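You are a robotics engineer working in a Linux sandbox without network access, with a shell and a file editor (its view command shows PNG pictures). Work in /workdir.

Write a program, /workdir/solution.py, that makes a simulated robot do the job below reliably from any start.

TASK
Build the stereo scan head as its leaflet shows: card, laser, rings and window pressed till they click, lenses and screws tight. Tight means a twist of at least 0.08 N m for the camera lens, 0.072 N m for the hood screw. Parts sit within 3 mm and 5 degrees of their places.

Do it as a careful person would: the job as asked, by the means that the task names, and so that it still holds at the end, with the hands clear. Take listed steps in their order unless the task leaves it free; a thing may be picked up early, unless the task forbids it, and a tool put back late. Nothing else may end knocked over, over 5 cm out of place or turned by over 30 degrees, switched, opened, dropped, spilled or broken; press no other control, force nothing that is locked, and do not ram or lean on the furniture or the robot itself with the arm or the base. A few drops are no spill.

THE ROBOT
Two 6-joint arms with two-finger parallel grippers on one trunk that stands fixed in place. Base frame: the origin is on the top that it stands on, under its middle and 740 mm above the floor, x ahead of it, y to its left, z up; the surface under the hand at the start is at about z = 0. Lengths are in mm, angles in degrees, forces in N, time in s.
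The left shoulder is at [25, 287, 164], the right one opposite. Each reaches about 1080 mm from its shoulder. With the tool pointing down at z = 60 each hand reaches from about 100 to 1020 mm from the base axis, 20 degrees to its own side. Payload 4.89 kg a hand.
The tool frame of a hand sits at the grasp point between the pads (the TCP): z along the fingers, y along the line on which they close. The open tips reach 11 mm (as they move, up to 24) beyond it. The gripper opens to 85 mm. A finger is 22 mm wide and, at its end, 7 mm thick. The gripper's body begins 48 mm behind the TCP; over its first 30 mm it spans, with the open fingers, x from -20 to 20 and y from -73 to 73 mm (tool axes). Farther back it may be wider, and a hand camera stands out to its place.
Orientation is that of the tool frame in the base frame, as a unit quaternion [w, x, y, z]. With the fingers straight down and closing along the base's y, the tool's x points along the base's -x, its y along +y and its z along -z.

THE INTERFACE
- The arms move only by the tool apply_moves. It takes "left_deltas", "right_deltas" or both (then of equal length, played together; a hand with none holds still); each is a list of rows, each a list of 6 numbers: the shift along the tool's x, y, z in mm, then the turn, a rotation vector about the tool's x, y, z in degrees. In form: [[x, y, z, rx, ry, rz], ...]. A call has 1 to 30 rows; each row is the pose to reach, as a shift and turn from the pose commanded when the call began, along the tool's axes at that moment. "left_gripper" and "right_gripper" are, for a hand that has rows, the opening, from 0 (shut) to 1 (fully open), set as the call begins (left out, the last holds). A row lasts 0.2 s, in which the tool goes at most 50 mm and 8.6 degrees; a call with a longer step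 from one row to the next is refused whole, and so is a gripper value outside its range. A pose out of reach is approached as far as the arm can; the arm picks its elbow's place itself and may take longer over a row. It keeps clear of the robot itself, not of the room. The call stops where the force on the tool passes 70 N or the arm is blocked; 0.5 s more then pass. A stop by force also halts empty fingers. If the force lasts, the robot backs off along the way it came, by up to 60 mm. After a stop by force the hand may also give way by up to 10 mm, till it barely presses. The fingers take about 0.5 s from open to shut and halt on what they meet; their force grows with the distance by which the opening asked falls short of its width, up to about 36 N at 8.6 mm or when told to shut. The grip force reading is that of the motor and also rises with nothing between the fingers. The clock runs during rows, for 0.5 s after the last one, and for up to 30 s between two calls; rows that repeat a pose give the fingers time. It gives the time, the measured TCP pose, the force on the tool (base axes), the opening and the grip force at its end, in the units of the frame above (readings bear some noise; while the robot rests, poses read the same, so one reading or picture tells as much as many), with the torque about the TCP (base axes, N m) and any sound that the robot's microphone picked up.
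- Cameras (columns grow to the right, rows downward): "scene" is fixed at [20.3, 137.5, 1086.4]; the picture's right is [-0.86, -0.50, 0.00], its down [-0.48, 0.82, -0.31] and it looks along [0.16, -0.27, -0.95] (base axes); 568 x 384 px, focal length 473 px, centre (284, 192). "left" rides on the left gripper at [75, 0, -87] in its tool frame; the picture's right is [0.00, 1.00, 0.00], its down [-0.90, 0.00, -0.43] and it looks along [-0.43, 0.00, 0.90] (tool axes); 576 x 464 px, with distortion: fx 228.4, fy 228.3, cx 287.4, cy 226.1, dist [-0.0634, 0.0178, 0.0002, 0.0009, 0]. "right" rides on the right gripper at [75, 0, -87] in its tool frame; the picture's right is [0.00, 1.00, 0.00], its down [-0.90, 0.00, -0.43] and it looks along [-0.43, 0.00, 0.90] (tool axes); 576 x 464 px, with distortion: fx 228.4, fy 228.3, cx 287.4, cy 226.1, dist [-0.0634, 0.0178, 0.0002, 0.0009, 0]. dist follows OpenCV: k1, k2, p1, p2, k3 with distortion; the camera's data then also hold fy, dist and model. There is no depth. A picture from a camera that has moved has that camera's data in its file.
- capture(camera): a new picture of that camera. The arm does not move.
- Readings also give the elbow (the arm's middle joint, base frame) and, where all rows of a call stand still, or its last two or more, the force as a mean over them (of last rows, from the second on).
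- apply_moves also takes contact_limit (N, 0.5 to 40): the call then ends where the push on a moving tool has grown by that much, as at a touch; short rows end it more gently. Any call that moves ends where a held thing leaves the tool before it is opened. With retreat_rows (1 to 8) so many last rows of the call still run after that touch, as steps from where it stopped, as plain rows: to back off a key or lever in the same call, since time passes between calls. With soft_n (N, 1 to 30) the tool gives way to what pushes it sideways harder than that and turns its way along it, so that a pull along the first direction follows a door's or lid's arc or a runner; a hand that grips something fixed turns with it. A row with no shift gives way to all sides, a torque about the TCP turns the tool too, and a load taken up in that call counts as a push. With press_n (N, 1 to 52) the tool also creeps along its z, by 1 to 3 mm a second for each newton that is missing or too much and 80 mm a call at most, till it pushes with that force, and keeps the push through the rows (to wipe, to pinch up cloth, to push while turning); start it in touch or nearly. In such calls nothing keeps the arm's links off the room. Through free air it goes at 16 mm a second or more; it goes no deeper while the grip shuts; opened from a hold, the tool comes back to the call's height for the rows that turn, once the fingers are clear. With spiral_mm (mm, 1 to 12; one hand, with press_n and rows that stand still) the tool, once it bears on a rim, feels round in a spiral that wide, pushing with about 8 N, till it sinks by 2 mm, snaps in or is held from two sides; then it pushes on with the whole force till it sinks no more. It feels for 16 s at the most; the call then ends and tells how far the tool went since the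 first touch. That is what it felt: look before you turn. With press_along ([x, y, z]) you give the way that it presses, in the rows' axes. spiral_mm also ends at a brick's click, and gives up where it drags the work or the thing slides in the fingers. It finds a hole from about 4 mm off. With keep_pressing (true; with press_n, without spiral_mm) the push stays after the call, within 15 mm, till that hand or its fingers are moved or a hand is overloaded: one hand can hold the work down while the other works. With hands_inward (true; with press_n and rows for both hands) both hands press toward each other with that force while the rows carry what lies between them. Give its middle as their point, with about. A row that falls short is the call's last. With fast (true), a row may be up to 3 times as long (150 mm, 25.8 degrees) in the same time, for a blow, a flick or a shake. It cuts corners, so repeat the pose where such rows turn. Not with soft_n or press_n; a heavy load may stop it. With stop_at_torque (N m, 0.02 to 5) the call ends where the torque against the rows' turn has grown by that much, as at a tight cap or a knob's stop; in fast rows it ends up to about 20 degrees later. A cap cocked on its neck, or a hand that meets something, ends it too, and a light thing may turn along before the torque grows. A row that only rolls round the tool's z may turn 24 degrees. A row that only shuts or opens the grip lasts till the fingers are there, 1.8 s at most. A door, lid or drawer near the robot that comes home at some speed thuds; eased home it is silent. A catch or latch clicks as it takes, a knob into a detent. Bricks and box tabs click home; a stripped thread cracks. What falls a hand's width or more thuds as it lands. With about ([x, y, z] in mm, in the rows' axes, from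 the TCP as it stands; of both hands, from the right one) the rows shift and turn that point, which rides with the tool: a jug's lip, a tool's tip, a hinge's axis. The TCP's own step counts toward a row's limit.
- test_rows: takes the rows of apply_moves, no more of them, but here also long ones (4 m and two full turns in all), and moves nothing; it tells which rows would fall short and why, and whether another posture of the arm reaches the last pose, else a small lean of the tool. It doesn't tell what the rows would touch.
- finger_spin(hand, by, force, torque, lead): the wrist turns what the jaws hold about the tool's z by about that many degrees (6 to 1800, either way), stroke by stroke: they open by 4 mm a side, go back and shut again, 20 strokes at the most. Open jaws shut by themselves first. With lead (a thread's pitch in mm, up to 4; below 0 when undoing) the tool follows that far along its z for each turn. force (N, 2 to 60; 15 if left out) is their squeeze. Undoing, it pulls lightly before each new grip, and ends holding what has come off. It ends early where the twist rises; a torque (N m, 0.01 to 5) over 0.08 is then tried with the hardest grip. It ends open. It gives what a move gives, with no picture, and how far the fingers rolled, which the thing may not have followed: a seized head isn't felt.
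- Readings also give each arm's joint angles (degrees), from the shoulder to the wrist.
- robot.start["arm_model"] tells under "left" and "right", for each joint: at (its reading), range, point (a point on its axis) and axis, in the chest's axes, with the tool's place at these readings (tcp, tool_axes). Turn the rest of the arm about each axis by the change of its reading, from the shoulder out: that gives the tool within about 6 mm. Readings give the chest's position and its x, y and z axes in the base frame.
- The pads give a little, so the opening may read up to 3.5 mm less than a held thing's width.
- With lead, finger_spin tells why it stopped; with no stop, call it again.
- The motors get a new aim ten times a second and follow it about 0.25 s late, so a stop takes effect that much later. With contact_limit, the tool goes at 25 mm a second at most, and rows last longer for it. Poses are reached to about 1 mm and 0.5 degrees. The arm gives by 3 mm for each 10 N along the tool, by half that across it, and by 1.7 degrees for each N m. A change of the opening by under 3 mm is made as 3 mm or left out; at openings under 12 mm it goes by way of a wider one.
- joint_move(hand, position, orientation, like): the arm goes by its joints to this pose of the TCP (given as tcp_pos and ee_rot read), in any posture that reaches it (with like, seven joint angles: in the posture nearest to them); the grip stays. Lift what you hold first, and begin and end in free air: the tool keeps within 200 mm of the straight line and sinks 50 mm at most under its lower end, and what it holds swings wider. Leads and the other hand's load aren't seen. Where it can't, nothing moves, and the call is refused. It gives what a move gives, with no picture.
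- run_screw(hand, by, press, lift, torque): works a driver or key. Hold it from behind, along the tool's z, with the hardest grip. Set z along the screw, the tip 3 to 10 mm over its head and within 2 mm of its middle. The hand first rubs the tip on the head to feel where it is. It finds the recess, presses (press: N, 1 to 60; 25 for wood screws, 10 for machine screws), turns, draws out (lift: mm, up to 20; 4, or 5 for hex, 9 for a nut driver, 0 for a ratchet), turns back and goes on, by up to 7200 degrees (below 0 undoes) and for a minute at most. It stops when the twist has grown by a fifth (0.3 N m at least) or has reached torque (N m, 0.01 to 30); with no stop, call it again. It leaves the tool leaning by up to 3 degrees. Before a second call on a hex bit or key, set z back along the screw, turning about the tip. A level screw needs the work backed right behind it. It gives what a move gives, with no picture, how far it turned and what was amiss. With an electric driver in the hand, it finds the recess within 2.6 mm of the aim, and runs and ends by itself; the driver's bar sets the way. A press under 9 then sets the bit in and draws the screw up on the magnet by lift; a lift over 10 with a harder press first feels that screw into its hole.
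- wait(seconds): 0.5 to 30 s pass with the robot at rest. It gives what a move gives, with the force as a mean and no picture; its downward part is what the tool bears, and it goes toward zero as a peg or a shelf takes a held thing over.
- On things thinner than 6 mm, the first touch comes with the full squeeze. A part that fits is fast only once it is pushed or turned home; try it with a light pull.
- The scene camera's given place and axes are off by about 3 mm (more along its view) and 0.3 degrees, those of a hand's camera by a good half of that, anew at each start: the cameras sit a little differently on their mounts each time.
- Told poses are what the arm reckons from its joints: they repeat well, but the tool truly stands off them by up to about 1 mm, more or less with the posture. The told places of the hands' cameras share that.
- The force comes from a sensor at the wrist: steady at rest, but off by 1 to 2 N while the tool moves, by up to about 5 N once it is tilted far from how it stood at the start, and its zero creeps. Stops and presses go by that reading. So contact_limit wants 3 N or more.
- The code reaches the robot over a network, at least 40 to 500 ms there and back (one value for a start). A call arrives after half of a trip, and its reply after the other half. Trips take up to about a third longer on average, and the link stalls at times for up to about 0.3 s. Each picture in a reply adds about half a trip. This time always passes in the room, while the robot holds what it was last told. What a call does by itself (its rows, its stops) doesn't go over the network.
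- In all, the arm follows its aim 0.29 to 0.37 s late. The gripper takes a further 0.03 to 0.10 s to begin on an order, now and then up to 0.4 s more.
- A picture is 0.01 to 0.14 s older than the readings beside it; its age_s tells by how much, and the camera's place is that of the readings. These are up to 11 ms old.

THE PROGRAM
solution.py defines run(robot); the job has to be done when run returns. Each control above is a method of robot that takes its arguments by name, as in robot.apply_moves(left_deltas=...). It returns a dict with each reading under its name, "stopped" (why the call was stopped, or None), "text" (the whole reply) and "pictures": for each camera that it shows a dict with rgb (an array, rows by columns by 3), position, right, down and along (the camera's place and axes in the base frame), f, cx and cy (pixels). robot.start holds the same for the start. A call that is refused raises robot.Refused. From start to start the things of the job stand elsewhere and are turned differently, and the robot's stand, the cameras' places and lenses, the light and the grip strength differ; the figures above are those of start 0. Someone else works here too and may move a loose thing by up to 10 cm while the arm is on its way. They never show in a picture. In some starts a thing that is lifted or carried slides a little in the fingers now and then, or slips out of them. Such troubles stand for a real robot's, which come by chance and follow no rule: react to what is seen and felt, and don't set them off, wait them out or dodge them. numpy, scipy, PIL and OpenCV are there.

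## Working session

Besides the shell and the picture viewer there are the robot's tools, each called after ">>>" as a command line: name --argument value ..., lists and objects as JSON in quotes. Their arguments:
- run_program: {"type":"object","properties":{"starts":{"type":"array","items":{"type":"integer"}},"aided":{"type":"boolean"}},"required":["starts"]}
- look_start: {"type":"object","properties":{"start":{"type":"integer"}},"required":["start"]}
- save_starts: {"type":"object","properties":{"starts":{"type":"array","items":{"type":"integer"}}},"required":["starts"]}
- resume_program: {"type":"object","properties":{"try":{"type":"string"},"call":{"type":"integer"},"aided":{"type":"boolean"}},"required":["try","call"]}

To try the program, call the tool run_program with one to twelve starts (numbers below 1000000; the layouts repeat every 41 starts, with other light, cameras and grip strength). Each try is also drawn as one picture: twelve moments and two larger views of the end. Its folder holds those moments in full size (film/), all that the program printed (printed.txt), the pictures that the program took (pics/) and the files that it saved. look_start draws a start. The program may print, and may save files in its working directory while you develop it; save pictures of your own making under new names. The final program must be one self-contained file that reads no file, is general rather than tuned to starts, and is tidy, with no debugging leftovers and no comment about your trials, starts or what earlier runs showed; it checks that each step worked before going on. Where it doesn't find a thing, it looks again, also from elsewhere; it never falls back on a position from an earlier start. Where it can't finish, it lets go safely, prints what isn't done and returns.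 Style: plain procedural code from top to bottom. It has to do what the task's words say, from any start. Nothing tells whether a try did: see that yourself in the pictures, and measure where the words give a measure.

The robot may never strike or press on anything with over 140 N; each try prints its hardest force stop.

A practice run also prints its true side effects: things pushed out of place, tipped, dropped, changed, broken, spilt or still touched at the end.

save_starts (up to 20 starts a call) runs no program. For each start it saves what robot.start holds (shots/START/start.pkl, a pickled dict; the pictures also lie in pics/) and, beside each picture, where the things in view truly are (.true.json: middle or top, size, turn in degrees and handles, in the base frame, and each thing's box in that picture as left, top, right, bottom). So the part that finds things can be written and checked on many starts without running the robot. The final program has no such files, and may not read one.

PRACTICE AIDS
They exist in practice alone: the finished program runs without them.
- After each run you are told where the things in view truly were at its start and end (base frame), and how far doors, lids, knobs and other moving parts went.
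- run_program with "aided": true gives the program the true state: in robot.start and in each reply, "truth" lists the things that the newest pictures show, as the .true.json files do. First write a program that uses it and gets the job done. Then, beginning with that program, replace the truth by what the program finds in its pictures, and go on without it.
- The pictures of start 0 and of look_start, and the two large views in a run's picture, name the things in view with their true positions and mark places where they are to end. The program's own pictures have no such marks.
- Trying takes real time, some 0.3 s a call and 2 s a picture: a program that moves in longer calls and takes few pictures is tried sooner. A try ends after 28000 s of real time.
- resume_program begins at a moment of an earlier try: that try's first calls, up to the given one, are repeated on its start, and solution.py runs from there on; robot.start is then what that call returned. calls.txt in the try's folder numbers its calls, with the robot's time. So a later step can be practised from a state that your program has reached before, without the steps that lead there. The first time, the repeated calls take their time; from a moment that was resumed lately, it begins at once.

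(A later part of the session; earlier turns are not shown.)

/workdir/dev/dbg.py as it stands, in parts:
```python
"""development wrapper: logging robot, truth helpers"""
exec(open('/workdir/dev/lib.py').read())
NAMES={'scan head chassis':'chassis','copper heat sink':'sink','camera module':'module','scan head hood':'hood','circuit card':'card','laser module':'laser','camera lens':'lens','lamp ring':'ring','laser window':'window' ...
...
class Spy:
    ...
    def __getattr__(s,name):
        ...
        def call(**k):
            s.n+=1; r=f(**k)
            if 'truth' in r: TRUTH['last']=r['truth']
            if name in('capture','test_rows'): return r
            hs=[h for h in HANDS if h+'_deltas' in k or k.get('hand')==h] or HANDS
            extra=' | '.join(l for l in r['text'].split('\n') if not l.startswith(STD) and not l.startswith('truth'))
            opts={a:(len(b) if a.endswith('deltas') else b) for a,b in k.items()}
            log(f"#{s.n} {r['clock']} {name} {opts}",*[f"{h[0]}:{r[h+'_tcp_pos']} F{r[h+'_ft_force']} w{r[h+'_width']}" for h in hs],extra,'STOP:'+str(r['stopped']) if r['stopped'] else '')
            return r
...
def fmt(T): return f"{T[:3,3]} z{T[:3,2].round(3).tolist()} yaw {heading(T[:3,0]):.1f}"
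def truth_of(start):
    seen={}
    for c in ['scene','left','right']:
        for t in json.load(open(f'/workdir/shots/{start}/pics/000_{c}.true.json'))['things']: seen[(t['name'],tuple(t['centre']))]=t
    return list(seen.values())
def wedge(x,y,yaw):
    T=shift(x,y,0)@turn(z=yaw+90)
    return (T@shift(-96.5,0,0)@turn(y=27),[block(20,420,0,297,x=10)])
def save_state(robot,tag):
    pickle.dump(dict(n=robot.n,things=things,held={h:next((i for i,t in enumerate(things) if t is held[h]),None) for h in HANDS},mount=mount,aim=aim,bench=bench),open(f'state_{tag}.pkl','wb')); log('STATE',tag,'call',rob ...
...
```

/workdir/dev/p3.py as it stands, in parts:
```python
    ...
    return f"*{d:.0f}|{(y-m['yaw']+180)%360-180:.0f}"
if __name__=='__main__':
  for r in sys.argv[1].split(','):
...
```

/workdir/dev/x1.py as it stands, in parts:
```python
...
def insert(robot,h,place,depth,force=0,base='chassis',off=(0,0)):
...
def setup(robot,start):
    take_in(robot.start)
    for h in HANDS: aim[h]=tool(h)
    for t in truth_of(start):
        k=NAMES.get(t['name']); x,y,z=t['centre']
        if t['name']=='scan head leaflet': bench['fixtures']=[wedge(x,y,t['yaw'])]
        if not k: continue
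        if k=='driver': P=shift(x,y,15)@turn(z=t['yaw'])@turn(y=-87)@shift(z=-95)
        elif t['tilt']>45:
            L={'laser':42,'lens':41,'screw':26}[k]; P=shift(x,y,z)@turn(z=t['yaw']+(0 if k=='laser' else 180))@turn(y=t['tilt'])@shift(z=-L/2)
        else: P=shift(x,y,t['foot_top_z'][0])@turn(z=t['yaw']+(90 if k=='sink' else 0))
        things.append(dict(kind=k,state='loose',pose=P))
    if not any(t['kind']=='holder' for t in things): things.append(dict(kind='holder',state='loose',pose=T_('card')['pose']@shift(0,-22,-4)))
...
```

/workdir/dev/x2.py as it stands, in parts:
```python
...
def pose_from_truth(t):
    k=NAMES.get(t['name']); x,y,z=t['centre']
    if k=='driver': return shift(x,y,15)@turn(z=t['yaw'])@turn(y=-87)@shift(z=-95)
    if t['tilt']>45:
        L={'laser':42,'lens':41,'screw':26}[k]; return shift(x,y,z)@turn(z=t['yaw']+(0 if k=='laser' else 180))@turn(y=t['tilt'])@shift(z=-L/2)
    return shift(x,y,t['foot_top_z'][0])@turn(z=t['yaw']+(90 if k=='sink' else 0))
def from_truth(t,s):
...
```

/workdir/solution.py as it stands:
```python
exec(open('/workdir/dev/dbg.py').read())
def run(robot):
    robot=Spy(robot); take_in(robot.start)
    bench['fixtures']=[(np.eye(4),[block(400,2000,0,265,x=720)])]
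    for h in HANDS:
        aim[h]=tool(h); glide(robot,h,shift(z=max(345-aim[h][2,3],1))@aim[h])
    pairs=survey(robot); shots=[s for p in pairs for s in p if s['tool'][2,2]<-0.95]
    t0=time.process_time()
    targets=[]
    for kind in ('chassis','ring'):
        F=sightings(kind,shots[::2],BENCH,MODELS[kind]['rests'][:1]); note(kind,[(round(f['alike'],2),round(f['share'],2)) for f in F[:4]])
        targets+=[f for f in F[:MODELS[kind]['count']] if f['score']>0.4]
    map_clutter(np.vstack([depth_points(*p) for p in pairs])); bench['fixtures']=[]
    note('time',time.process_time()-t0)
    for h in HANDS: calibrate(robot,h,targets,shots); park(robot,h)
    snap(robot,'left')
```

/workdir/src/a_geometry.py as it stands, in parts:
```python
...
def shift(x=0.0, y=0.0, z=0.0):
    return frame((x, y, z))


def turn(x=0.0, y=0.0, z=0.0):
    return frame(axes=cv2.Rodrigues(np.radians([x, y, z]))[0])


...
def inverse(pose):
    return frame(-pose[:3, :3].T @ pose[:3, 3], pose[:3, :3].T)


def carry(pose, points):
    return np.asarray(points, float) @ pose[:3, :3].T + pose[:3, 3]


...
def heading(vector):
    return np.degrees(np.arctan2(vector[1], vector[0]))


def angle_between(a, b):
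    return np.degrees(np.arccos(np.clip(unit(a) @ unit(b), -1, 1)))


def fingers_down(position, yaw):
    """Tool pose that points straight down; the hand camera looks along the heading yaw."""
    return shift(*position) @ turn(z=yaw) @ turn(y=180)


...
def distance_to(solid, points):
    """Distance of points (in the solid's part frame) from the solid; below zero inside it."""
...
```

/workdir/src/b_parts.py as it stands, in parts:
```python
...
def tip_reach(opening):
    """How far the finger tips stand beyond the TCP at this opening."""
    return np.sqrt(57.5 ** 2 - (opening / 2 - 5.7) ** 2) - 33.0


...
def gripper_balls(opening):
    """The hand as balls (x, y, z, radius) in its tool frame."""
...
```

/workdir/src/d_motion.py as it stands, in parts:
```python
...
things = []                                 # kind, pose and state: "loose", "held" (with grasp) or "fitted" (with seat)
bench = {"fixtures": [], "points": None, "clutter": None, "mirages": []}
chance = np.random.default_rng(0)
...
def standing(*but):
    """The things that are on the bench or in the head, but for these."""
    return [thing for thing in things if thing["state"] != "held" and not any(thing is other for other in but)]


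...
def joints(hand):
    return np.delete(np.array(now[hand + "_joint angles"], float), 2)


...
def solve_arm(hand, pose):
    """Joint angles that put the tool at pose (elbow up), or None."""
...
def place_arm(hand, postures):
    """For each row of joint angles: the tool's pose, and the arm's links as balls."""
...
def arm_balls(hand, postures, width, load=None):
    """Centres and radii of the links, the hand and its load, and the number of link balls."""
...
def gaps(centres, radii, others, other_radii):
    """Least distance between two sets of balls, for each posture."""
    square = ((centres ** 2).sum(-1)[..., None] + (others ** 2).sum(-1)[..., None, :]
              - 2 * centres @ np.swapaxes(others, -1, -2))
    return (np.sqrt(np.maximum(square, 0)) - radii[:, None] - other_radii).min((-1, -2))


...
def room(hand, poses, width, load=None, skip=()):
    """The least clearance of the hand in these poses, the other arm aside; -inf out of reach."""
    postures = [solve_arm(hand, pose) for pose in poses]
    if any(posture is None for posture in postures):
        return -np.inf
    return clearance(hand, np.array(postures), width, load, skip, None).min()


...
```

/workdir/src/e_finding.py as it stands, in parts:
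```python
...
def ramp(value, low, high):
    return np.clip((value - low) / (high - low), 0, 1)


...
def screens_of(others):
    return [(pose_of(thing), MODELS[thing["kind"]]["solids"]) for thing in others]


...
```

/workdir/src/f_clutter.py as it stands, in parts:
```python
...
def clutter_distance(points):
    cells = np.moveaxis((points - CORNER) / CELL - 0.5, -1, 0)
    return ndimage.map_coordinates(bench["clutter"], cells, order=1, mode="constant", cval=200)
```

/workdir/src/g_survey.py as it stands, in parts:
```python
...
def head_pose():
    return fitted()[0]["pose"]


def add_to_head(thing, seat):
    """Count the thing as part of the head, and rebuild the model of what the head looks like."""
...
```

```bash
cd /workdir && grep -h finger_spin runs/01[5-9]_start8/log.txt runs/020_start8/log.txt | cut -c1-520 | awk 'length($0)>0' | tail -32 | cut -c1-480 | awk '!s[substr($0,60,40)]++ || NR>24'
```

```text
#359 689.0 finger_spin {'hand': 'left', 'by': 1800, 'lead': 0.01, 'torque': 0.12} l:[317.6, -199.1, 73.7] F[0.2, 0.1, -0.3] w14.8 left_mean force: [0.12, -0.15, -0.29] | right_mean force: [0.57, 2.18, -0.06] | fingers rolled: 840.0 | strokes: 9 
#369 734.8 finger_spin {'hand': 'left', 'by': 1800, 'lead': 0.01, 'torque': 0.12} l:[318.3, -199.2, 73.5] F[-0.1, -0.4, -0.4] w14.4 left_mean force: [-0.25, -0.3, -0.44] | right_mean force: [0.72, 1.96, -0.3] | fingers rolled: 122.0 | strokes: 5 | stopped: the twist at the wrist rose to the torque asked for STOP:the twist at the wrist rose to the torque asked for
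#379 780.7 finger_spin {'hand': 'left', 'by': 1800, 'lead': 0.01, 'torque': 0.12} l:[319.0, -198.6, 73.4] F[0.0, 0.0, -0.5] w14.4 left_mean force: [-0.16, -0.15, -0.26] | right_mean force: [1.03, 1.82, -0.21] | fingers rolled: 163.0 | strokes: 5 | stopped: the twist at the wrist rose to the torque asked for STOP:the twist at the wrist rose to the torque asked for
#450 883.9 finger_spin {'hand': 'left', 'by': 720, 'force': 15, 'torque': 0.15, 'lead': 0.5} l:[319.5, -162.9, 86.9] F[-0.4, 0.0, -0.1] w0.0 left_mean force: [-0.36, 0.11, -0.22] | right_mean force: [1.14, 1.7, -0.45] | fingers rolled: 0.0 | strokes: 0 | stopped: the jaws are shut, and hold nothing STOP:the jaws are shut, and hold nothing
#450 966.8 finger_spin {'hand': 'left', 'by': 720, 'force': 15, 'torque': 0.06, 'lead': 0.5} l:[319.7, -163.0, 89.4] F[-0.5, 0.3, -0.3] w40.4 left_mean force: [-0.48, 0.31, -0.49] | right_mean force: [2.1, 1.68, -0.31] | fingers rolled: 325.0 | strokes: 4 | stopped: the twist at the wrist rose to the torque asked for STOP:the twist at the wrist rose to the torque asked for
```

```bash
cd /workdir && cat runs/015_start8/solution.py | cut -c1-330; dev/lg 015 230 | grep -v snap | tail -42; dev/lg 018 260 | grep -v snap | tail -16
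```

```text
exec(open('/workdir/dev/dbg.py').read()); exec(open('/workdir/dev/x1.py').read()); exec(open('/workdir/dev/x2.py').read())
def run(robot):
    robot=Spy(robot); take_in(robot.start); load_state(robot,'/workdir/runs/013_start8/state_screw_in.pkl'); h='left'; held[h]=None; robot.n=355
    P=aim[h].copy(); aim[h]=tool(h)
    at=lambda z:frame((P[0,3],P[1,3],z+tip_reach(9)),P[:3,:3])
    for k in range(3):
        glide(robot,h,at(66)); set_grip(robot,h,16); glide(robot,h,at(49.8),30)
        r=take_in(robot.finger_spin(hand=h,by=1800,lead=0.01,torque=0.12)); aim[h]=tool(h); log('  TORQUE',r[h+'_wrist_torque'],untwist(inverse(at(49.8))@tool(h)))
        ztruth(robot,h,'hood screw'); glide(robot,h,shift(z=12)@aim[h]); touch(robot,h,P,56)
    glide(robot,h,at(66)); set_grip(robot,h,16); glide(robot,h,at(49.8)@turn(z=-30),30); set_grip(robot,h,0)
    for a in range(-27,20,3):
        r=play(robot,h,[at(49.8)@turn(z=a)]); log('  TORQUE',a,r[h+'_wrist_torque'],untwist(inverse(at(49.8))@tool(h))[5],r[h+'_finger_force'])
    set_grip(robot,h,16); ztruth(robot,h,'hood screw'); glide(robot,h,shift(z=12)@aim[h]); touch(robot,h,P,56)
    glide(robot,h,shift(z=40)@aim[h]); save_state(robot,'screw1')
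#390 796.6 {'left': 1} l:[318.9, -199.8, 74.5] F[-0.2, 0.3, -0.5] w8.8  
  TORQUE -27 [-0.09, -0.03, 0.06] -27.379566413800806 37.5
#391 797.7 {'left': 1} l:[318.9, -199.9, 74.5] F[-0.9, -0.1, 0.1] w8.8  
  TORQUE -24 [0.0, -0.08, 0.03] -24.13548284256407 38.2
#392 798.7 {'left': 1} l:[318.9, -199.9, 74.4] F[-0.3, 0.0, -0.1] w8.8  
  TORQUE -21 [-0.06, 0.03, 0.03] -21.08373858585932 37.6
#393 799.8 {'left': 1} l:[318.8, -199.9, 74.4] F[-0.6, -0.6, 0.2] w8.8  
  TORQUE -18 [0.05, -0.04, 0.05] -18.126272088082086 37.8
#394 800.8 {'left': 1} l:[318.8, -199.9, 74.4] F[-0.4, -0.9, -0.3] w8.8  
  TORQUE -15 [0.03, 0.0, 0.07] -15.261795320937654 37.9
#395 801.9 {'left': 1} l:[318.7, -200.0, 74.4] F[-0.1, -0.5, -0.3] w8.8  
  TORQUE -12 [0.02, 0.01, 0.1] -12.327390214514779 38.6
#396 802.9 {'left': 1} l:[318.7, -200.0, 74.3] F[-0.6, -0.1, -0.3] w8.8  
  TORQUE -9 [-0.01, -0.02, 0.12] -9.15840161478075 38.2
#397 804.0 {'left': 1} l:[318.6, -200.0, 74.3] F[-0.8, 0.2, 0.1] w8.8  
  TORQUE -6 [-0.06, -0.04, 0.1] -5.91320895320372 37.6
#398 805.0 {'left': 1} l:[318.6, -200.0, 74.3] F[-0.8, 0.0, -0.5] w8.8  
  TORQUE -3 [-0.05, -0.05, 0.09] -3.075877158846872 38.2
#399 806.0 {'left': 1} l:[318.5, -200.0, 74.3] F[-0.6, -0.1, -0.3] w8.8  
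  TORQUE 0 [-0.03, 0.0, 0.1] -0.15859361095634814 37.4
#400 807.1 {'left': 1} l:[318.5, -200.0, 74.3] F[-0.6, -0.1, -0.2] w8.8  
  TORQUE 3 [-0.04, -0.05, 0.07] 3.0809450278414836 37.6
#401 808.1 {'left': 1} l:[318.4, -200.1, 74.3] F[-0.4, 0.0, -0.3] w8.8  
  TORQUE 6 [-0.02, 0.04, 0.04] 6.2487728837778755 38.0
#402 809.2 {'left': 1} l:[318.3, -200.0, 74.3] F[-0.1, -0.1, -0.4] w8.8  
  TORQUE 9 [0.01, 0.01, 0.03] 8.846361583817353 37.2
#403 810.2 {'left': 1} l:[318.3, -200.0, 74.3] F[-0.3, 0.0, -0.1] w8.8  
  TORQUE 12 [0.01, -0.01, 0.03] 12.102881818655923 37.6
#404 811.3 {'left': 1} l:[318.4, -200.2, 74.1] F[-0.3, -0.2, -0.4] w8.8  
  TORQUE 15 [0.01, -0.01, 0.04] 14.715073089514553 38.0
#405 812.3 {'left': 1} l:[318.4, -200.2, 74.1] F[-0.2, -0.3, 0.6] w8.8  
  TORQUE 18 [0.02, 0.06, 0.05] 17.83124675599817 37.8
#406 813.5 {'left': 1, 'left_gripper': 0.18823529411764706} l:[318.4, -200.2, 74.1] F[0.1, -0.5, 0.1] w15.6  
  TRUTH [([319.0, -199.0, 40.0], -139.0, 0)]
#408 814.9 {'left': 1} l:[318.1, -200.0, 86.9] F[-0.3, -0.6, -0.6] w15.6  
#409 816.4 {'left': 3} l:[318.9, -200.2, 88.2] F[-0.3, -0.1, -0.5] w15.6  
#410 817.6 {'left': 1, 'left_gripper': 0.0} l:[318.8, -200.2, 88.2] F[-0.3, -0.3, -0.5] w0.0  
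#411 820.8 {'left': 17, 'contact_limit': 3} l:[318.6, -200.2, 76.7] F[-0.3, -0.3, 0.5] w0.0 stopped in row 12 (left hand) TOUCH
  TOUCH 52.48 [-0.3, -0.3, 0.5]
#412 821.9 {'left': 1} l:[318.2, -200.1, 88.9] F[-0.1, -0.3, -0.7] w0.0  
#413 823.2 {'left': 2} l:[318.2, -199.8, 128.4] F[-0.6, 0.0, -0.7] w0.0  
STATE screw1 call 413
  inhand lens [ 0.83  0.03  0.14  0.02  0.22 -0.  ] [ 1.02  0.01 51.1 ] 0.49 34
  refit hood moved [-1.09  0.29  0.    0.    0.   -0.52] 0.95 270 [321.2  -94.83   6.02] z[0.0, 0.0, 1.0] yaw -91.8
#445 876.8 {'left': 3} l:[319.3, -162.9, 109.6] F[-0.4, 0.2, -0.4] w26.8  
  err [ 0.25 -0.11 22.11]
#447 879.8 {'left': 10, 'contact_limit': 4} l:[319.1, -163.0, 90.7] F[-0.2, -0.3, 0.7] w26.8 stopped in row 10 (left hand) TOUCH
  err [ 0.05 -0.21  3.21]
STATE lensin call 448
#449 931.5 finger_spin {'hand': 'left', 'by': 720, 'force': 15, 'torque': 0.15, 'lead': 0.5} l:[319.7, -163.2, 90.0] F[-0.3, -0.4, -0.3] w40.4  | fingers rolled: 720.0 | strokes: 5 
  err [ 0.65 -0.41  2.51]
  TRUTH [([320.0, -163.0, 58.0], 87.0, 0)]
#451 967.4 finger_spin {'hand': 'left', 'by': 720, 'force': 15, 'torque': 0.15, 'lead': 0.5} l:[319.9, -163.0, 89.5] F[-0.8, 0.1, -0.3] w40.4  | fingers rolled: 330.0 | strokes: 4 | stopped: the twist at the wrist rose to the torque asked for STOP:the twist at
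  err [ 0.85 -0.21  2.01]
  TRUTH [([319.0, -162.0, 58.0], 86.0, 0)]
#453 980.2 finger_spin {'hand': 'left', 'by': 720, 'force': 15, 'torque': 0.15, 'lead': 0.5} l:[319.9, -162.7, 89.6] F[-0.6, -0.1, -0.2] w39.6  | fingers rolled: 6.0 | strokes: 2 | stopped: the twist at the wrist rose to the torque asked for STOP:the twist at 
  err [0.85 0.09 2.11]
  TRUTH [([319.0, -162.0, 58.0], 72.0, 0)]
```

```bash
cd /workdir && cat > src/h_grips.py <<'EOF'


# ---------------------------------------------------------------- choosing grips

# How a part is held for fitting: the height of the finger tips on it, its width between them, how far that
# lies off its middle, and the step between the headings of the hand that suit it.
GRIPS = {"chassis": (7, 50, 0, 180), "card": (17, 5.6, -2, 180), "sink": (16, 25, 0, 90), "laser": (29, 20, 0, 15),
         "module": (14, 28.6, 0, 90), "hood": (18, 58, 0, 180), "screw": (21, 9, 0, 15), "lens": (27, 27, 0, 15),
         "ring": (1.5, 52, 0, 15), "window": (3, 26, 0, 15)}
# How a lying part is held across its axis: where along it, its width there, and the tips' height over the bench.
SIDE_GRIPS = {"laser": (9, 20, 4), "lens": (10, 24.8, 5), "screw": (2, 5, 0.6), "sink": (8, 25, 4),
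              "module": (8, 28.6, 4), "window": (3, 26, 4)}
STROKES = {"screw": 70, "lens": 100}    # how far the hand rolls in one stroke of screwing a part in
STAND_OFF = 50.0


def height_of(kind):
    return max(solid["middle"][2] + solid["half"][2] for solid in MODELS[kind]["solids"])


def top_grip(kind, yaw, along=0.0):
    """The tool's pose, in the part's frame, that holds it for fitting."""
    tip, width, offset, _ = GRIPS[kind]
    return shift(along, offset, tip + tip_reach(width)) @ turn(z=yaw) @ turn(y=180)


def pinch(point, yaw, width, lean, bite):
    """A leaning tool pose whose lowest finger corners are bite below the point that they pinch."""
    slope, side = np.tan(np.radians(abs(lean))) + 1e-6, np.sign(lean)
    offset = (min(bite / slope, 22 * np.hypot(1, slope) - bite * slope) - bite * slope) / 2
    corner = fingers_down(point - bite * UP, yaw) @ shift(x=side * offset) @ turn(y=lean)
    return corner @ shift(-side * 11, 0, -tip_reach(width))


def bench_grips(thing):
    """The ways to take hold of a thing as it lies: the tool's pose, the width, and how awkward that is."""
    kind, pose = thing["kind"], thing["pose"]
    tip, width, offset, step = GRIPS[kind]
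    length, leans, grips = height_of(kind), (-20, 20, -40, 40), []
    if abs(pose[2, 2]) > 0.9:
        upright = pose[2, 2] > 0
        bite = min(8.0, (length - tip) / 2) if upright else 4.0
        for along, yaw in itertools.product((0, -35, 35) if kind in ("hood", "chassis") else (0,), range(0, 360, step)):
            point = carry(pose, (along, offset, tip + bite if upright else min(length / 2, 10)))
            if upright:
                grips.append((pose @ top_grip(kind, yaw, along), width, abs(along) / 10))
            for lean in leans if upright else (0, *leans):
                if yaw % 45 == 0:
                    across = width if upright else SIDE_GRIPS.get(kind, (0, width))[1]
                    grips.append((pinch(point, heading(pose[:3, 0]) + yaw, across, lean, bite), across, 6 + abs(lean) / 8))
    elif kind in SIDE_GRIPS:
        along, width, tip = SIDE_GRIPS[kind]
        point, middle, yaw = carry(pose, (0, 0, along)), carry(pose, (0, 0, length / 2)), heading(pose[:3, 2])
        for flip, lean in itertools.product((0, 180), (0, *leans)):
            low = min(tip, 2) if lean else tip
            grips.append((pinch(point, yaw + flip, width, lean, point[2] - low), width, flip / 60 + abs(lean) / 4))
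            grips.append((pinch(middle, yaw + flip + 90, length, lean, middle[2] - min(tip, 2)), length, 16 + abs(lean) / 8))
    return grips


def comfort(hand, pose):
    """From 0 at a joint's limit to 1 where all joints are well inside their ranges."""
    posture = solve_arm(hand, pose)
    return ramp(np.minimum(posture - JOINT_LOW, JOINT_HIGH - posture).min(), 0, 20)


def fitting_poses(hand, kind, seat, grasp):
    """Merits and tool poses, the best first, in which the hand can set a part, held like this, into its seat."""
    options, half = [], STROKES.get(kind, 0) / 2
    if grasp[2, 2] > -0.9:
        return options
    for yaw in range(0, 360, MODELS[kind].get("period", 360) or 15):
        pose = head_pose() @ seat @ turn(z=yaw) @ inverse(grasp)
        poses = [shift(z=rise) @ pose for rise in (1.5, 25, STAND_OFF + 30)]
        poses += [poses[0] @ turn(z=share * half) for share in (-1, -0.5, 0.5, 1) if half]
        free = room(hand, poses, GRIPS[kind][1] + (11 if half else 6))
        if free > 0.3:
            options.append((min(free, 8) + 3 * comfort(hand, pose), pose))
    return sorted(options, key=lambda option: -option[0])


def can_fit(hand, kind, seat):
    return any(fitting_poses(hand, kind, seat, inverse(top_grip(kind, yaw))) for yaw in (0, 90, 180, 270)
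               if yaw % GRIPS[kind][3] == 0 and yaw < max(MODELS[kind].get("period", 360), 1))


def grasp_of(thing, pose):
    """The thing's pose in the frame of a tool that takes it at pose; a round thing counts as squarely held."""
    grasp = inverse(pose) @ thing["pose"]
    if MODELS[thing["kind"]].get("period") == 0 and grasp[2, 2] < -0.9:
        grasp = grasp @ turn(z=heading(grasp[1, :3]) - 90)
    return grasp


def ways_to_take(thing, seat=None):
    """The free grips on a thing, the best first. Those that lead to its seat sooner count for more."""
    kind, ways, fits = thing["kind"], [], {}
    able = {hand: seat is not None and can_fit(hand, kind, seat) for hand in HANDS}
    for hand, (pose, width, awkward) in itertools.product(HANDS, bench_grips(thing)):
        if solve_arm(hand, pose) is None or awkward > 5 and any(way["direct"] for way in ways):
            continue
        grasp = grasp_of(thing, pose)
        path = [pose @ shift(z=-back) for back in (0, 12, 25, STAND_OFF)]
        for margin in (16, 8):
            free = room(hand, path, width + margin, skip=[thing])
            if free > 1.5:
                break
        if free <= 1.5:
            continue
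        merit = min(free, 8) + margin / 2 - awkward + 3 * comfort(hand, pose) - np.abs(solve_arm(hand, pose) - joints(hand)).max() / 90
        key = (hand, *np.round(grasp[:3].ravel(), 1) + 0.0)
        if able[hand] and grasp[2, 2] < -0.99 and key not in fits:
            fits[key] = fitting_poses(hand, kind, seat, grasp)
        if fits.get(key):
            merit += 30 + fits[key][0][0]
        elif able[OTHER[hand]] and thing["pose"][2, 2] < 0.9:
            merit += 15
        ways.append({"merit": merit, "hand": hand, "pose": pose, "width": width, "opening": width + margin,
                     "direct": bool(fits.get(key))})
    return sorted(ways, key=lambda way: -way["merit"])


def free_spots(near):
    """Points on the middle of the bench, those with most room round them and nearest to a point first."""
    spots = np.mgrid[160:501:20, -400:141:20, 0:1].reshape(3, -1).T.astype(float)
    free = clutter_distance(spots + 8 * UP)
    for pose, solids in screens_of(standing()):
        for solid in solids:
            free = np.minimum(free, distance_to(solid, carry(inverse(pose), spots + 8 * UP)))
    merit = np.minimum(free, 60) - np.linalg.norm(spots[:, :2] - near[:2], axis=1) / 12
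    return spots[np.argsort(-merit)]


def meeting(giver, seat):
    """Poses in which the giver shows its load and the other hand takes it for fitting, or None."""
    thing, taker = held[giver], OTHER[giver]
    kind, side, best = thing["kind"], 1 if taker == "left" else -1, (-np.inf, None)
    width, mine = GRIPS[kind][1] + 14, gripper_balls(thing["width"] + 12)
    grips = []
    for yaw in range(0, 360, 90):
        grip = top_grip(kind, yaw + heading(thing["grasp"][1, :3]) * (GRIPS[kind][3] < 90))
        theirs = gripper_balls(width)
        apart = gaps(carry(thing["grasp"] @ grip, theirs[:, :3]), theirs[:, 3], mine[:, :3], mine[:, 3])
        if apart > 1.5 and abs((thing["grasp"] @ grip)[1, 1]) < 0.5 and fitting_poses(taker, kind, seat, inverse(grip)):
            grips.append(grip)
    for spot, height in itertools.product(free_spots(MIDDLE + (0, 80, 0))[:40:8], (100, 140, 190)):
        for swing, rise, spin, grip in itertools.product((0, -30, 30, -60, 60), (45, 20, 0), range(0, 360, 45), grips):
            part = shift(*spot + height * UP) @ turn(z=side * 90 + swing) @ turn(y=90 - rise) @ turn(z=spin)
            shown, taking = part @ inverse(thing["grasp"]), part @ grip
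            postures = [solve_arm(giver, shown), solve_arm(taker, taking), solve_arm(taker, taking @ shift(z=-STAND_OFF))]
            if any(posture is None for posture in postures):
                continue
            merit = 10 * min(comfort(giver, shown), comfort(taker, taking)) - 6 * max(shown[2, 2], taking[2, 2])
            merit -= (np.abs(postures[0] - joints(giver)).max() + abs(postures[1][5])) / 90
            if merit > best[0] and room(giver, [shown], thing["width"] + 12, thing) > 18:
                arms = [arm_balls(hand, posture, 40) for hand, posture in zip((giver, taker), postures)]
                apart = min(gaps(one[0][:, :one[2]], one[1][:one[2]], two[0][0], two[1])[0] for one, two in (arms, arms[::-1]))
                if apart > 30 and room(taker, [taking, taking @ shift(z=-STAND_OFF)], width) > 18:
                    best = (merit, (shown, grip))
        if best[1]:
            break
    return best[1]
EOF
cat > dev/sim.py <<'EOF'
"""offline feasibility of the plans on the known layouts (truth)"""
exec(open('/workdir/dev/lib.py').read())
src=open('/workdir/dev/dbg.py').read()
exec(src[src.index('NAMES='):src.index('STD=')]); exec(src[src.index('def truth_of'):src.index('def save_state')])
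SEATS=[('card',shift(0,SLOT_Y,6)),('sink',shift(*SINK_AT,6)),('laser',shift(*LASER_AT,6)),*[('module',shift(s*68,0,6)) for s in(1,-1)],('hood',shift(z=6)),*[('screw',shift(s*104,0,27.2)) for s in(1,-1)],*[('lens',shift(s*68,0,37.5)) for s in(1,-1)],*[('ring',shift(s*68,0,49.3)) for s in(1,-1)],('window',shift(*LASER_AT,49.3))]
def put(h,q): 
    T=place_arm(h,q)[0][0]; x,y,z,w=Rotation.from_matrix(T[:3,:3]).as_quat(); now.update({h+'_tcp_pos':T[:3,3],h+'_ee_rot':[w,x,y,z],h+'_joint angles':np.insert(q,2,0),h+'_width':40})
def setup(start):
    things.clear(); held.update(left=None,right=None)
    for h in HANDS: put(h,PARKS[0])
    for t in truth_of(start):
        k=NAMES.get(t['name']); x,y,z=t['centre']
        if t['name']=='scan head leaflet': bench['fixtures']=[wedge(x,y,t['yaw'])]
        if not k: continue
        if k=='driver': P=shift(x,y,15)@turn(z=t['yaw'])@turn(y=-87)@shift(z=-95)
        elif t['tilt']>45:
            L={'laser':42,'lens':41,'screw':26}[k]; P=shift(x,y,z)@turn(z=t['yaw']+(0 if k=='laser' else 180))@turn(y=t['tilt'])@shift(z=-L/2)
        else: P=shift(x,y,t['foot_top_z'][0])@turn(z=t['yaw']+(90 if k=='sink' else 0))
        things.append(dict(kind=k,state='loose',pose=P))
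    C=[t for t in things if t['kind']=='card']
    if C and not any(t['kind']=='holder' for t in things): things.append(dict(kind='holder',state='loose',pose=C[0]['pose']@shift(0,-22,-4)))
    bench['clutter']=np.full(CELLS,200.0)
if __name__=='__main__':
  for start in map(int,sys.argv[1].split(',')):
    setup(start); t0=time.time(); out=[]
    C=[t for t in things if t['kind']=='chassis'][0]; add_to_head(C,shift())
    for kind,seat in SEATS:
        L=[t for t in things if t['kind']==kind and t['state']=='loose']
        ab=''.join(h[0] for h in HANDS if can_fit(h,kind,seat))
        if not L: out.append(f'{kind[:3]}:?{ab}'); add_to_head(t:=dict(kind=kind),seat) if things.append(t:=dict(kind=kind,state='loose',pose=shift())) else None; t.update(state='x'); add_to_head(t,seat); continue
        t=L[0]; W=ways_to_take(t,seat)
        if not W: tag='NONE'
        else:
            w=W[0]; h=w['hand']; lean=angle_between(w['pose'][:3,2],-UP)
            tag=h[0]+(f'/{lean:.0f}' if lean>5 else '')+('n' if w['opening']-w['width']<10 else '')
            if not w['direct']:
                t.update(grasp=grasp_of(t,w['pose']),width=w['width'],state='held'); held[h]=t; put(h,solve_arm(h,w['pose']@shift(z=-50)))
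                m=meeting(h,seat); tag+='>'+(f"{(m[0]@t['grasp'])[2,3]:.0f}" if m else 'MOVE'); held[h]=None
        out.append(f'{kind[:3]}:{tag}'+('' if ab=='lr' else f'[{ab}]')); add_to_head(t,seat)
    print(start,C['pose'][:2,3],f'{time.time()-t0:.0f}s',*out)
EOF
python dev/sim.py 0,1,2,3,4,5,6,7,8,9 & python dev/sim.py 10,11,12,13,14,15,16,17,18,19 > /tmp/b.txt; wait; cat /tmp/b.txt
```

```text
0 [253. -59.] 3s car:l sin:l las:r>100 mod:r/40>MOVE mod:r hoo:r scr:?lr scr:?lr len:l>100 len:r/20>MOVE rin:r rin:l win:l
1 [188. -75.] 3s car:l sin:l las:l/40>MOVE mod:l>MOVE[r] mod:r hoo:l scr:r>MOVE[] scr:?lr len:l>100[r] len:l/20>MOVE rin:r[r] rin:r win:l
2 [274. -80.] 3s car:l sin:r las:r/40>MOVE mod:l mod:r hoo:l scr:?lr scr:?lr len:l>100 len:l>100 rin:r rin:l win:l
3 [271.  11.] 3s car:l sin:r las:l>100 mod:r mod:r hoo:l scr:?lr scr:?lr len:r>100 len:r>100 rin:r rin:r win:r
4 [264. -53.] 4s car:l sin:r/20>MOVE las:l>100 mod:r mod:l hoo:l scr:?lr scr:?lr len:l>100 len:l/20n>100 rin:l rin:l win:r/20>MOVE
5 [258. -50.] 4s car:l sin:?lr las:l/20>100 mod:l mod:l hoo:?lr scr:r>100 scr:l>100 len:r>100 len:?lr rin:r rin:l win:r
6 [267. -60.] 3s car:l sin:?lr las:l/20>100 mod:l mod:r hoo:l scr:?lr scr:?lr len:l>100 len:r>100 rin:l rin:r win:l
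7 [176. -68.] 4s car:l sin:l las:r>100 mod:l mod:r[r] hoo:r scr:r>100 scr:? len:r>100 len:l>100[r] rin:r rin:r[r] win:l
8 [320. -96.] 4s car:r sin:l las:r>100 mod:r mod:r hoo:l scr:r>100 scr:r>100 len:l>100 len:r>100 rin:l rin:l win:l
9 [252. -26.] 3s car:l sin:r las:l>100 mod:l mod:l hoo:l scr:?lr scr:?lr len:r>100 len:r>100 rin:r rin:r win:?lr
10 [ 308. -124.] 4s car:l sin:l las:r>100 mod:l mod:r hoo:r scr:r/20>100 scr:l>MOVE len:l>100 len:r>100 rin:r rin:r win:r
11 [ 178. -189.] 3s car:l sin:l/20>MOVE las:l/20>100 mod:l mod:l hoo:l scr:l>100 scr:?lr len:l>100 len:l>100 rin:l rin:l win:l
12 [248. -47.] 3s car:r sin:?lr las:l/20>100 mod:l mod:r hoo:r scr:?lr scr:?lr len:l>100 len:l>100 rin:r rin:l/20>MOVE win:l
13 [ 218. -374.] 4s car:l>MOVE[] sin:l>MOVE[] las:l>MOVE[] mod:l[l] mod:l>MOVE[] hoo:l>MOVE[] scr:l>100 scr:? len:r/40>MOVE[l] len:r>MOVE[] rin:l rin:r>MOVE[] win:l>MOVE[]
14 [ 423. -443.] 3s car:r[r] sin:r[r] las:ln>100[r] mod:r[r] mod:r[r] hoo:r[r] scr:l>100[r] scr:?r len:l/20>MOVE[r] len:l/20>100[r] rin:r[r] rin:r[r] win:r[r]
15 [263. -43.] 4s car:l sin:l las:l>100 mod:l mod:r hoo:l scr:l>100 scr:?lr len:l>100 len:l/20>100 rin:l rin:r win:l
16 [ 102. -151.] 3s car:r sin:r las:l>100[r] mod:r[r] mod:l hoo:r[r] scr:l>100[r] scr:?lr len:l/20>100[r] len:r>100 rin:r[r] rin:l win:?r
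17 [ 300. -153.] 4s car:l sin:r las:l>100 mod:l mod:l hoo:l scr:r>100 scr:?lr len:l>100 len:l>100 rin:l rin:l win:l/20>MOVE
18 [ 308. -100.] 4s car:r sin:l las:?lr mod:l mod:l hoo:r scr:l>100 scr:?lr len:l>100 len:r>100 rin:l rin:r win:r
19 [ 189. -148.] 4s car:l sin:r las:l>100 mod:l mod:r hoo:l scr:r>100 scr:?lr len:r>100 len:l>100 rin:l rin:r win:l/20>MOVE
```

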